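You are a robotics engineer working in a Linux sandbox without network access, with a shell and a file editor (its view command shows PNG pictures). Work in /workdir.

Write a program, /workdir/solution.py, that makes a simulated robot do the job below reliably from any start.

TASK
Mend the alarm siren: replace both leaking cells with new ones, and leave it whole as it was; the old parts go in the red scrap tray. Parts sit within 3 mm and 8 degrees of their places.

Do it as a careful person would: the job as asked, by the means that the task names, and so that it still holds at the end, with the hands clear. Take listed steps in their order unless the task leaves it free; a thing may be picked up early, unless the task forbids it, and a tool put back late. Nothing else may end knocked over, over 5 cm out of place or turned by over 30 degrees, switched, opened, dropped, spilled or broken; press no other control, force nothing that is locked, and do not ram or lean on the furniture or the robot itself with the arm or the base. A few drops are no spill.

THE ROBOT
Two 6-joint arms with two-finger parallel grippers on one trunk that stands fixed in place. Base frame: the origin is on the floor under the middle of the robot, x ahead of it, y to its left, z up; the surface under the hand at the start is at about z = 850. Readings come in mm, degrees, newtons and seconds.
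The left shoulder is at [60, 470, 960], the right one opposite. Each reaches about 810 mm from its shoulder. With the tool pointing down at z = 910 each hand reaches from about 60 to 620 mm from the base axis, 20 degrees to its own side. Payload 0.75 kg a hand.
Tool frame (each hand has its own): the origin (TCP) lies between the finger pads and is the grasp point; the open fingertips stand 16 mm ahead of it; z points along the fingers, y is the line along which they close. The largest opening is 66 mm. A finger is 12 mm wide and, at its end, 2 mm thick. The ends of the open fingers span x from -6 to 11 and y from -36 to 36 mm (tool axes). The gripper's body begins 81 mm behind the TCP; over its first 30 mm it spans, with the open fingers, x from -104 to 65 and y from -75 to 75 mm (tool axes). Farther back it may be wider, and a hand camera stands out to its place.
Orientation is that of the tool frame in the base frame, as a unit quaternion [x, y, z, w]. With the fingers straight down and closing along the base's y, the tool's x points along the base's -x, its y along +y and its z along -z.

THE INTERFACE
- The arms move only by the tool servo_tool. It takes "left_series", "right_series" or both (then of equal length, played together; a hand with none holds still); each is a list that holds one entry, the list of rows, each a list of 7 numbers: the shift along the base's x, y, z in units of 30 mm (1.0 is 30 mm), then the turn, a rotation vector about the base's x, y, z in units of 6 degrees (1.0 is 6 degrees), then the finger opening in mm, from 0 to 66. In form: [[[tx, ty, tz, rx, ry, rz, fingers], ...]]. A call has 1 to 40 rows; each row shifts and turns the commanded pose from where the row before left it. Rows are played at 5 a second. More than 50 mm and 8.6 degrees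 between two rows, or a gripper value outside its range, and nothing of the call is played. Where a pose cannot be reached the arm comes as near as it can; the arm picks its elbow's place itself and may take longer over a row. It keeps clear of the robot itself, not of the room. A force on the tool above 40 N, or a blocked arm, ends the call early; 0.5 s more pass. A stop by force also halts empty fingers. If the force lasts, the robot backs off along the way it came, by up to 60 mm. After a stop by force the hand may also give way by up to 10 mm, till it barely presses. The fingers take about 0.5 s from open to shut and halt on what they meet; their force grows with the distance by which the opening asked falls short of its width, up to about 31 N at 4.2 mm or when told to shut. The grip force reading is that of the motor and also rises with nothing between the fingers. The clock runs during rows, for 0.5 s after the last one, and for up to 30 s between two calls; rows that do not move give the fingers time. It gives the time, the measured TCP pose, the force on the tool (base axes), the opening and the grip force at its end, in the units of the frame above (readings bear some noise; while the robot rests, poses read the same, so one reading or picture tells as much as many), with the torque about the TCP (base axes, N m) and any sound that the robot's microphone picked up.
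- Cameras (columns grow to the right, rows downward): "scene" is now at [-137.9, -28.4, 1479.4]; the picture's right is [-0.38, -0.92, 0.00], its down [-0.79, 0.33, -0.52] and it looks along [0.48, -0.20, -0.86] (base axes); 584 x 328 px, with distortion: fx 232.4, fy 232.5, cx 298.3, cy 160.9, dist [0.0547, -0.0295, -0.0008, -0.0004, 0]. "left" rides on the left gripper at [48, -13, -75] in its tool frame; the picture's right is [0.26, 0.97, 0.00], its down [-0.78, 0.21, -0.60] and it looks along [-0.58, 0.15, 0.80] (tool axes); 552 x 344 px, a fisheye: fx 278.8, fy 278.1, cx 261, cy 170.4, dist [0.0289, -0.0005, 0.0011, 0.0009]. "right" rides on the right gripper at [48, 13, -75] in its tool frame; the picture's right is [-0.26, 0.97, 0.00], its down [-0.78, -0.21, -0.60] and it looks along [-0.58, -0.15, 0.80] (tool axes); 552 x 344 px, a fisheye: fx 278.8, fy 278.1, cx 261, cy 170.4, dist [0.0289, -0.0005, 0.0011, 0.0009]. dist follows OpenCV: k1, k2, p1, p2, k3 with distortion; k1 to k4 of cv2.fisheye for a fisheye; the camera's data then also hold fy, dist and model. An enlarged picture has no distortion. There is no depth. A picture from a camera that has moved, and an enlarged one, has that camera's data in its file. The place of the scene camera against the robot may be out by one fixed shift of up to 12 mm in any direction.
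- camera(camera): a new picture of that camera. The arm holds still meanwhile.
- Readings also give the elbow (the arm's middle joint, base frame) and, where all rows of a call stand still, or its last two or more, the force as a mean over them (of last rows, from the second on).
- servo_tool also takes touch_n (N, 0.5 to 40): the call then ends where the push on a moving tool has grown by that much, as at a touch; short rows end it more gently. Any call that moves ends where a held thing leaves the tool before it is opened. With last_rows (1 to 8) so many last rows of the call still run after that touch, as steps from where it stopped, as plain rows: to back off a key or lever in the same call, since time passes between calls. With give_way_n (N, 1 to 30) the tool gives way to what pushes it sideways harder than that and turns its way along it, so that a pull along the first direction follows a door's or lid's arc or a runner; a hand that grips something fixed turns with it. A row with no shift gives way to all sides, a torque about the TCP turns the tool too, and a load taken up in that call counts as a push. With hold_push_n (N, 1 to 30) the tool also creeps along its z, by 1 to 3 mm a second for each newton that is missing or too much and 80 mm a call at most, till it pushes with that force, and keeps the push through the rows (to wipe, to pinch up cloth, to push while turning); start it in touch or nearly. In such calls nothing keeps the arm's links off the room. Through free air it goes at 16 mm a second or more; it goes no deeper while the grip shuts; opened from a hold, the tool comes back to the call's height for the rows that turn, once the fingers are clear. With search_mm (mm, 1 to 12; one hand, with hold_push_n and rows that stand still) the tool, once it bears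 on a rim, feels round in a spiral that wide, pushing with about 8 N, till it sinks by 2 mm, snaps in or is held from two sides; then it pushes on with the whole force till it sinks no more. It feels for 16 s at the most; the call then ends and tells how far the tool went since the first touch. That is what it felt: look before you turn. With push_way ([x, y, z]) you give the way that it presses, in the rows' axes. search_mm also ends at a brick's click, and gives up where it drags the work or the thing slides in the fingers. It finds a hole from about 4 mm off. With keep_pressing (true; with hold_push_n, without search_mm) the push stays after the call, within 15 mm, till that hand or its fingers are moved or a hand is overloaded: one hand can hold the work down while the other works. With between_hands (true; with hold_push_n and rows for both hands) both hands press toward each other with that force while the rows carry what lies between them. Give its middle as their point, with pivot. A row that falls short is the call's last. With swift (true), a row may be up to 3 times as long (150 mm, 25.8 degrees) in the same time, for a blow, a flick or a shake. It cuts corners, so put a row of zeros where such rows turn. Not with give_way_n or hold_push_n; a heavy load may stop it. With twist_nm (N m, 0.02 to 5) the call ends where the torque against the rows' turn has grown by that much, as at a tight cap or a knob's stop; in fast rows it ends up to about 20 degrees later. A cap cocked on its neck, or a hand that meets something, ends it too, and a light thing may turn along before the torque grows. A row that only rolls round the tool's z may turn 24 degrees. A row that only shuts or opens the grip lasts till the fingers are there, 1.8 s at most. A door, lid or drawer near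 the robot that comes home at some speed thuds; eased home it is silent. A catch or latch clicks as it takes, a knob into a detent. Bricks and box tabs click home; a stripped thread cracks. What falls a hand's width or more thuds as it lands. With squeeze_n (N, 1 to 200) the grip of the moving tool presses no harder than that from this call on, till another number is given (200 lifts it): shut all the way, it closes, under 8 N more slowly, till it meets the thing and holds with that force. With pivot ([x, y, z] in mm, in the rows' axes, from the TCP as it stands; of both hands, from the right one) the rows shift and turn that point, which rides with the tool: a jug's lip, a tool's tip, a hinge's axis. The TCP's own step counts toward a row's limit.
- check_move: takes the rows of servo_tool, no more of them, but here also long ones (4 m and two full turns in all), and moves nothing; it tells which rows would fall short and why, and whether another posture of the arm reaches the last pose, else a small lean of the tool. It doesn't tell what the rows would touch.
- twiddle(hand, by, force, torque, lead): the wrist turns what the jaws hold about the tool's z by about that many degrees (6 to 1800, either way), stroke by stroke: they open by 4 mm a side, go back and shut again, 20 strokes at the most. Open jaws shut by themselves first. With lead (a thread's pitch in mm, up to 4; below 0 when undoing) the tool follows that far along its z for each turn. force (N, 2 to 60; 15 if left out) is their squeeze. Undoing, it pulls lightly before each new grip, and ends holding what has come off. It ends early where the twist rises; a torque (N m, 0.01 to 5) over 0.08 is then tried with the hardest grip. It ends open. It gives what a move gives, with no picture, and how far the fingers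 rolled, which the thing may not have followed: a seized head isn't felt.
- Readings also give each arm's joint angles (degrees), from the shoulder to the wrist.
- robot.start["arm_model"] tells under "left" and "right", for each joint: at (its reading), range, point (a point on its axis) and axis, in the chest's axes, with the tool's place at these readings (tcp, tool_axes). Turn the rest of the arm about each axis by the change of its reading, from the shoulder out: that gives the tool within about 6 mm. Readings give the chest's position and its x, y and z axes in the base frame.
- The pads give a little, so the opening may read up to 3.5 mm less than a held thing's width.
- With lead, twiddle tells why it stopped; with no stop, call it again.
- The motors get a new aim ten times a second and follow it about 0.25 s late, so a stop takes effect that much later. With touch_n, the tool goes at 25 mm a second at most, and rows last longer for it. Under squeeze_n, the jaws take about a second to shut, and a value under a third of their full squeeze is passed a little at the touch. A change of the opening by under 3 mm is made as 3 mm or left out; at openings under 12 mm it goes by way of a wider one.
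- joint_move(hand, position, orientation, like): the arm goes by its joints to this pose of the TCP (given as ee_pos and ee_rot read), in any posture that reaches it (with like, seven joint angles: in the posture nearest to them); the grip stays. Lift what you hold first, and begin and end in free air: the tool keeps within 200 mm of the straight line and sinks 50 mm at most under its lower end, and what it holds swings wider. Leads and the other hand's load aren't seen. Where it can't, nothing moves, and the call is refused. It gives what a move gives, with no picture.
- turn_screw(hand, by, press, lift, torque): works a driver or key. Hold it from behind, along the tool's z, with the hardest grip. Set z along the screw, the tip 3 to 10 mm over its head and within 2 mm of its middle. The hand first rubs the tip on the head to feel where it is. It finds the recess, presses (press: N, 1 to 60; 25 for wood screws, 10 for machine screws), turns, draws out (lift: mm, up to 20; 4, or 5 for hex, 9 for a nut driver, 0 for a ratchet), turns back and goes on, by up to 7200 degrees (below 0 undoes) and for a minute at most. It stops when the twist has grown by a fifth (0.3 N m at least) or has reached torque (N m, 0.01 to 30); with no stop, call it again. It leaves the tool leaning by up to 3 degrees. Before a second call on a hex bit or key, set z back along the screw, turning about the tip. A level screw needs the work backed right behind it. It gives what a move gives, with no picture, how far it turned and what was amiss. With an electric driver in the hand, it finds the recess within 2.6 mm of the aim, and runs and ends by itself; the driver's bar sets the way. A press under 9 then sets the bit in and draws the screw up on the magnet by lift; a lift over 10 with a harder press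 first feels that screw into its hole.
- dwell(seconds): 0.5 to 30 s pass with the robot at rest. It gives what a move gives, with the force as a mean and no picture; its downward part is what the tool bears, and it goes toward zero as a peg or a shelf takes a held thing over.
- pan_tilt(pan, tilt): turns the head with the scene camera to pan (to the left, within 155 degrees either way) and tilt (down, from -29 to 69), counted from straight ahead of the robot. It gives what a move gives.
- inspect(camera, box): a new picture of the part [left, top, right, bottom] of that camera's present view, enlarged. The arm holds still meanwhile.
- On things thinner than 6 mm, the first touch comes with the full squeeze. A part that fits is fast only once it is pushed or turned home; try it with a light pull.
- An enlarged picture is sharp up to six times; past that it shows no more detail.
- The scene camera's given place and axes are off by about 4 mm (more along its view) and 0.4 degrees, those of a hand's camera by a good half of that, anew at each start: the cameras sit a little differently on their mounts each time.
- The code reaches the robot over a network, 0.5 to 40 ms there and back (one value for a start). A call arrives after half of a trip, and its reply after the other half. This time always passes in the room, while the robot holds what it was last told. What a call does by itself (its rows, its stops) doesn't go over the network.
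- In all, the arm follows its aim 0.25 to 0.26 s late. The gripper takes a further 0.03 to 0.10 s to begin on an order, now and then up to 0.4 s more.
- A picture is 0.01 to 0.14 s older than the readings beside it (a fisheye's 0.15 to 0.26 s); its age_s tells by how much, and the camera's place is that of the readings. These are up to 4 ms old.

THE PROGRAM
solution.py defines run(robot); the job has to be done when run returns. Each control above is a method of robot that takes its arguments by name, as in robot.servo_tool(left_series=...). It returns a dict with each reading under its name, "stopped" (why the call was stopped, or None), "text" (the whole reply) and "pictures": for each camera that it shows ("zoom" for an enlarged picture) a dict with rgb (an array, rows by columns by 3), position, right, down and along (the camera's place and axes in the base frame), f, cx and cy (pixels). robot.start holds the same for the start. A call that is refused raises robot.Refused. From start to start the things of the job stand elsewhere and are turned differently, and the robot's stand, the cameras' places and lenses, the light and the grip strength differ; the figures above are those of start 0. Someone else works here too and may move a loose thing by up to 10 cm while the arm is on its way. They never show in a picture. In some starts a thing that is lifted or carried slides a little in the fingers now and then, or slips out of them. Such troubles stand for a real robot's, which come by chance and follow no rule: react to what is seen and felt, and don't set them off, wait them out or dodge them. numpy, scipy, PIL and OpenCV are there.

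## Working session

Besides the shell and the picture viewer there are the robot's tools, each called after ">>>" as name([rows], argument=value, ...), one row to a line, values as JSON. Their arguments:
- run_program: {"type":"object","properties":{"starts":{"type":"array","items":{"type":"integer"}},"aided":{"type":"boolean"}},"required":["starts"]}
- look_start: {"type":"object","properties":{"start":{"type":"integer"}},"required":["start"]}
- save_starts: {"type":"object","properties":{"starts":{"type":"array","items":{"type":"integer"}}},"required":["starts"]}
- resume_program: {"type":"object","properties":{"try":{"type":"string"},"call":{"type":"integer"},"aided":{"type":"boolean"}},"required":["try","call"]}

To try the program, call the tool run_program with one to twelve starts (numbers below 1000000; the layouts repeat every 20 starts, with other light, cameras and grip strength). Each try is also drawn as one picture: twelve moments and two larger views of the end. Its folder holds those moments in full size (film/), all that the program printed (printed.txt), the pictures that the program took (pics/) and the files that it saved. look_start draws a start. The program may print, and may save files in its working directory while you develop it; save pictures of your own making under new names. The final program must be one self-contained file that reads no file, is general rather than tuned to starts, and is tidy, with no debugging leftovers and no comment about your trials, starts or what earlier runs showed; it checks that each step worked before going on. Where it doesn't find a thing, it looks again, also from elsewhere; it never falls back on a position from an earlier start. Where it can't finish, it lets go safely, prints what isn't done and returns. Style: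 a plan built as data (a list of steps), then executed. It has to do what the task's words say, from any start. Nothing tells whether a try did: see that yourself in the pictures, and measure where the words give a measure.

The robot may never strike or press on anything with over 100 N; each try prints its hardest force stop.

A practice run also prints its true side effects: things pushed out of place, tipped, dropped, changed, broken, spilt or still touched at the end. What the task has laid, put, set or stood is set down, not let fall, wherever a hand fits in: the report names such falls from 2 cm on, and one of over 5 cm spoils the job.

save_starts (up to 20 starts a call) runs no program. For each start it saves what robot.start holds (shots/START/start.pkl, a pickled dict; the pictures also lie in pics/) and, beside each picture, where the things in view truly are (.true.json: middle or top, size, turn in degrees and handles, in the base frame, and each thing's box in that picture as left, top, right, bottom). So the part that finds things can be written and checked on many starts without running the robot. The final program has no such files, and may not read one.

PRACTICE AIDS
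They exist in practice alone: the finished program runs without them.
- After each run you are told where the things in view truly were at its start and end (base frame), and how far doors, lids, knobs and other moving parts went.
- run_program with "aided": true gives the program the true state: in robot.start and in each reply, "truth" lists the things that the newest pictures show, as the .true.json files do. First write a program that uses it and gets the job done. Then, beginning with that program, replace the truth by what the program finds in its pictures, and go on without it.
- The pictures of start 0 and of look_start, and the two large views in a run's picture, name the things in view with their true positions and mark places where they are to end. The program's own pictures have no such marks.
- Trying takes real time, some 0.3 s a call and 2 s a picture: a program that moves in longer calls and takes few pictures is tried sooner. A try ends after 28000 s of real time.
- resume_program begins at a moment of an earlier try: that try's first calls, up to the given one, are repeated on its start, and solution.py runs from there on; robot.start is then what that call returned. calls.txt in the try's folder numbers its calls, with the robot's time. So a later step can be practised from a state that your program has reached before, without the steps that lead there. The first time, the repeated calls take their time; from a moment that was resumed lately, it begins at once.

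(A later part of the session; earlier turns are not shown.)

View /tmp/m.png

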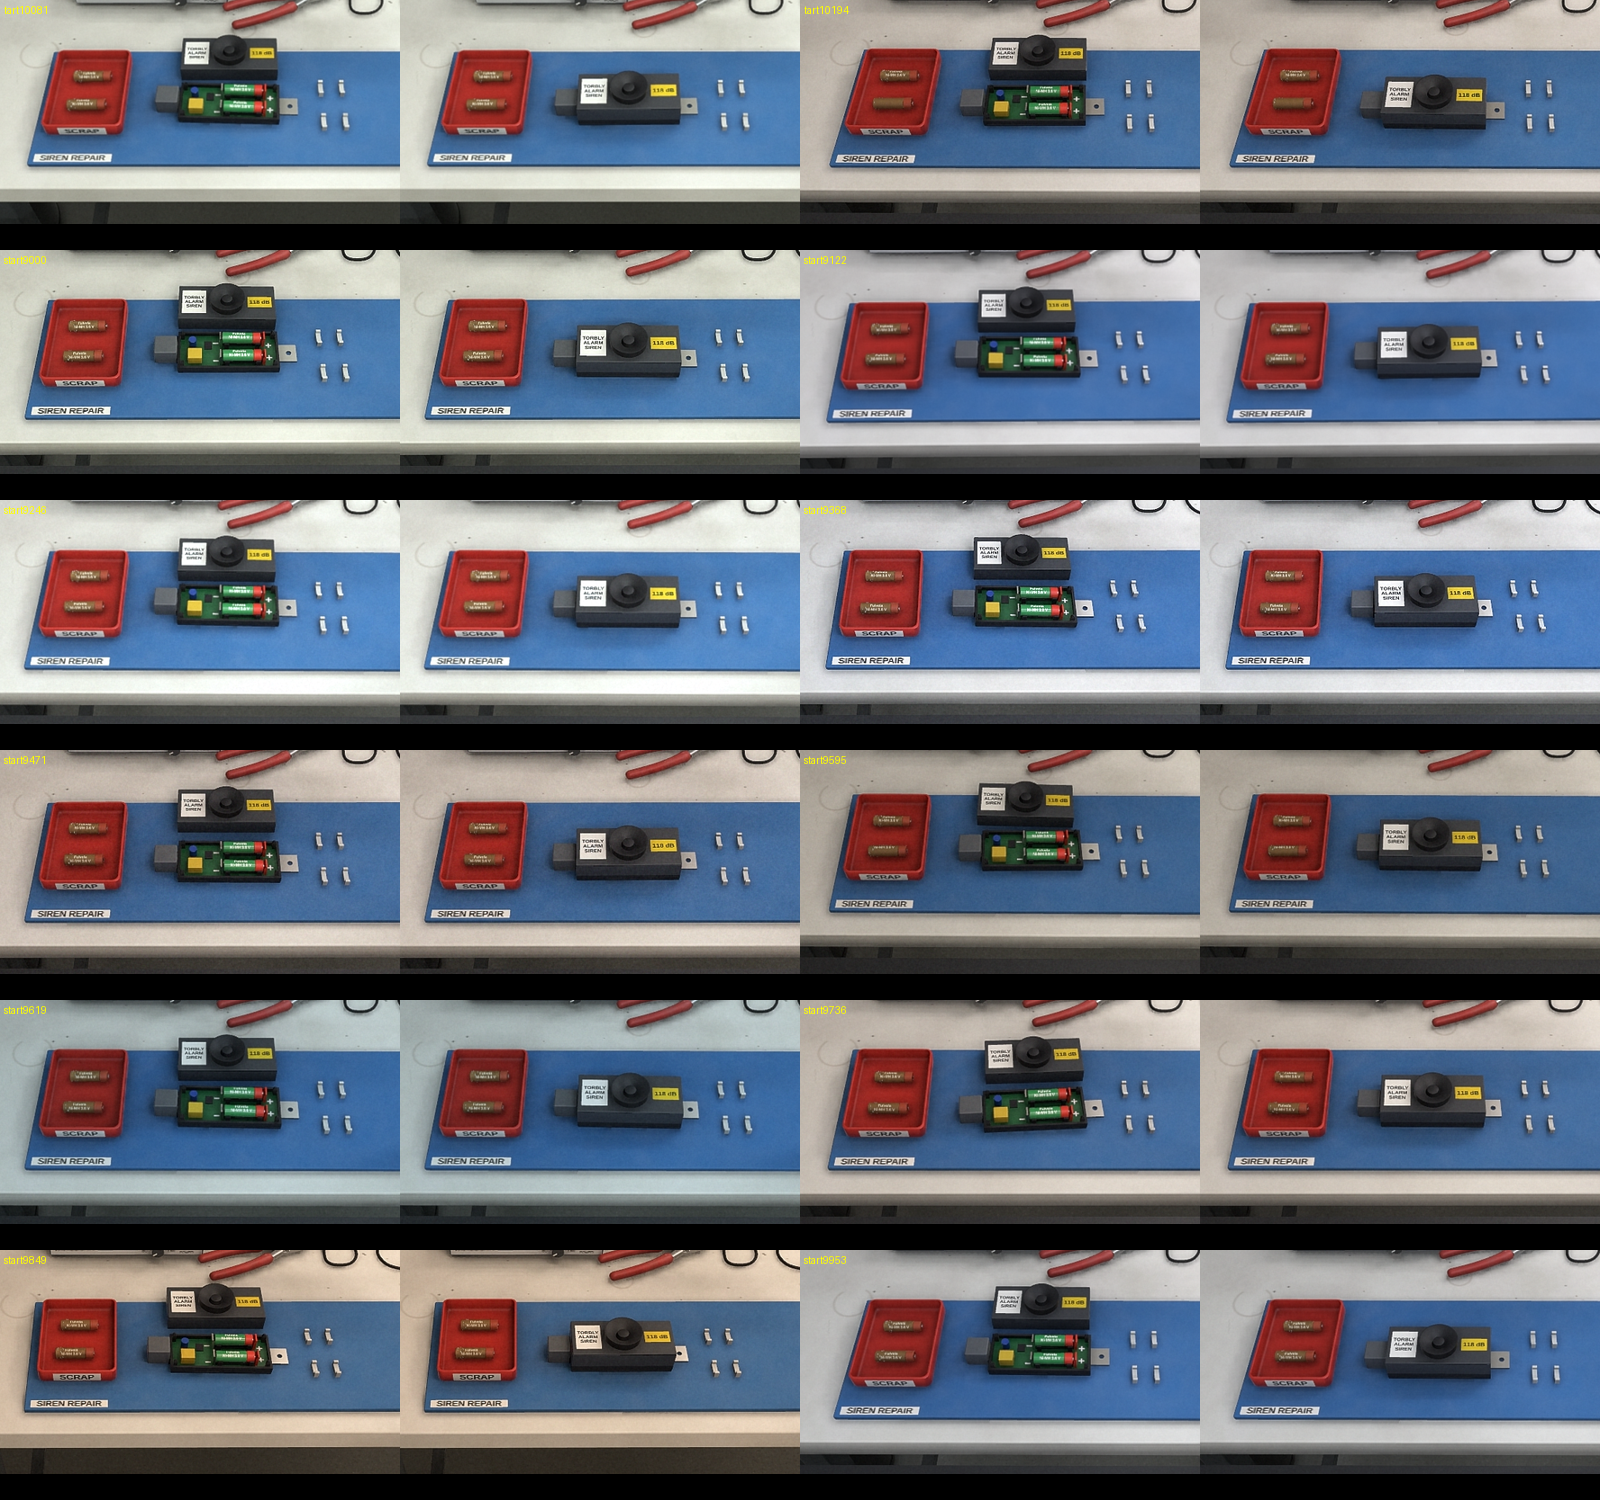

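View /tmp/m2.png

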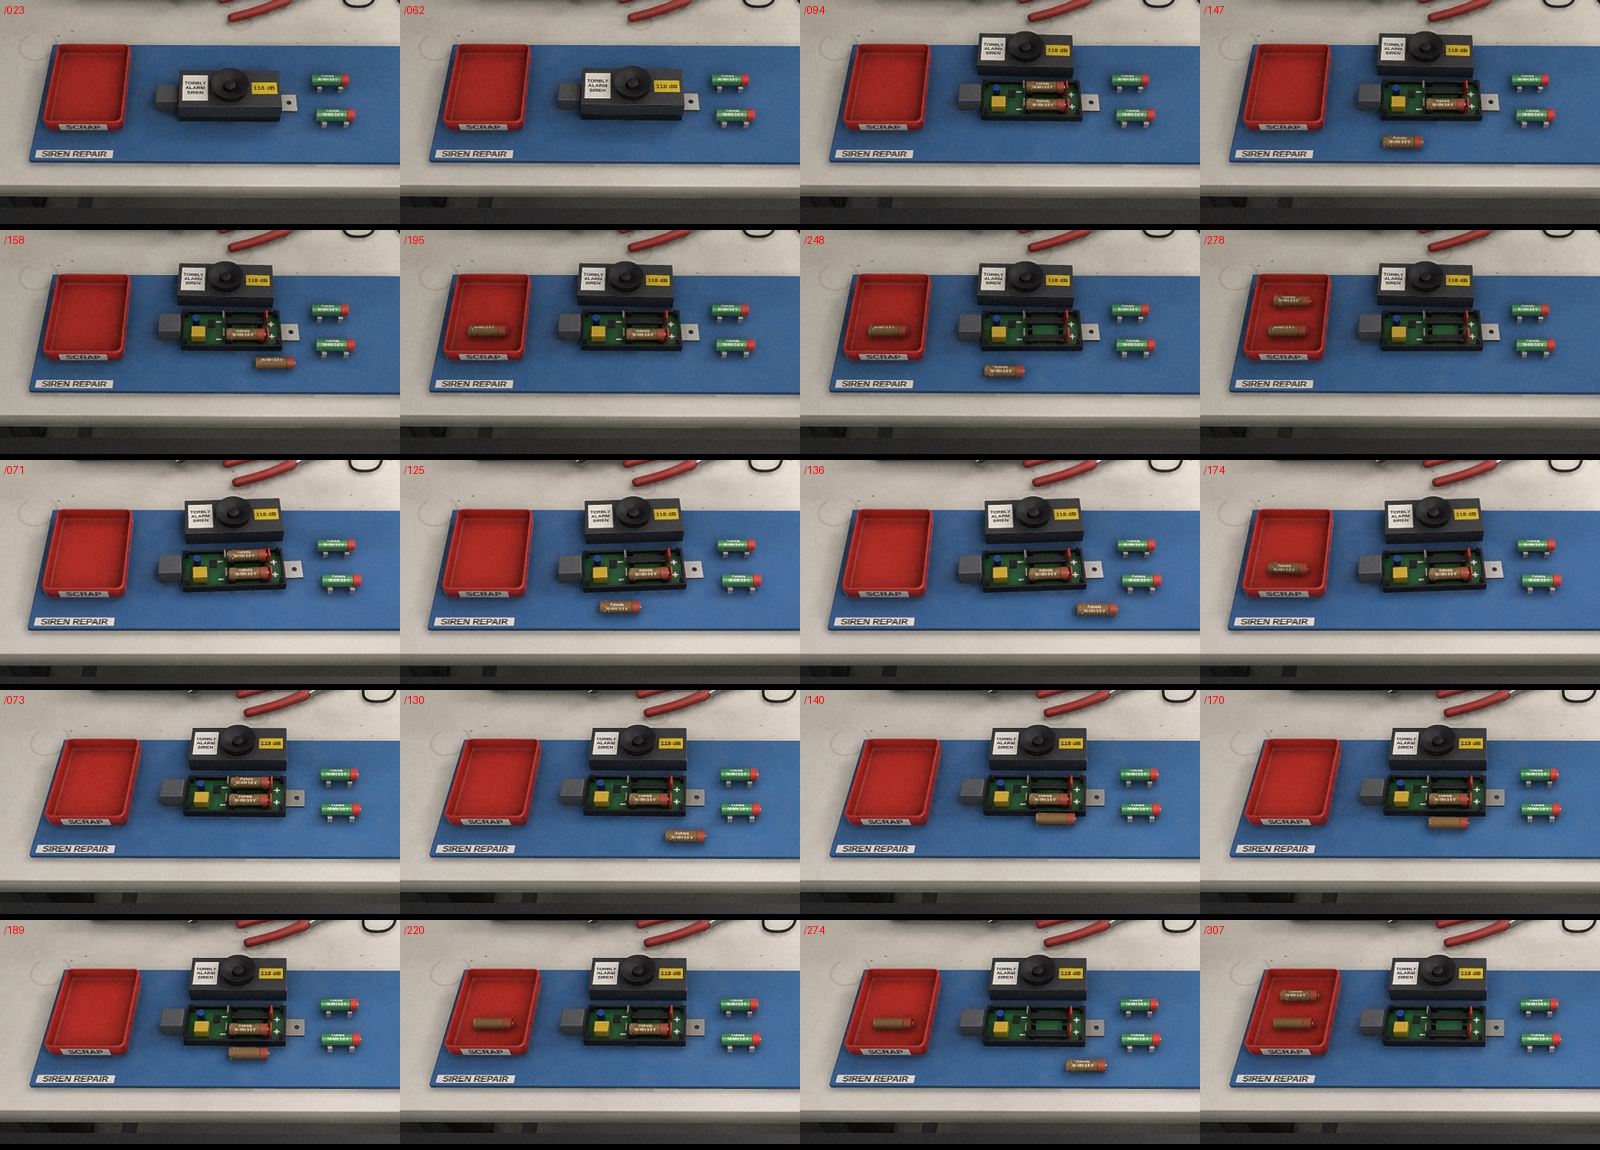

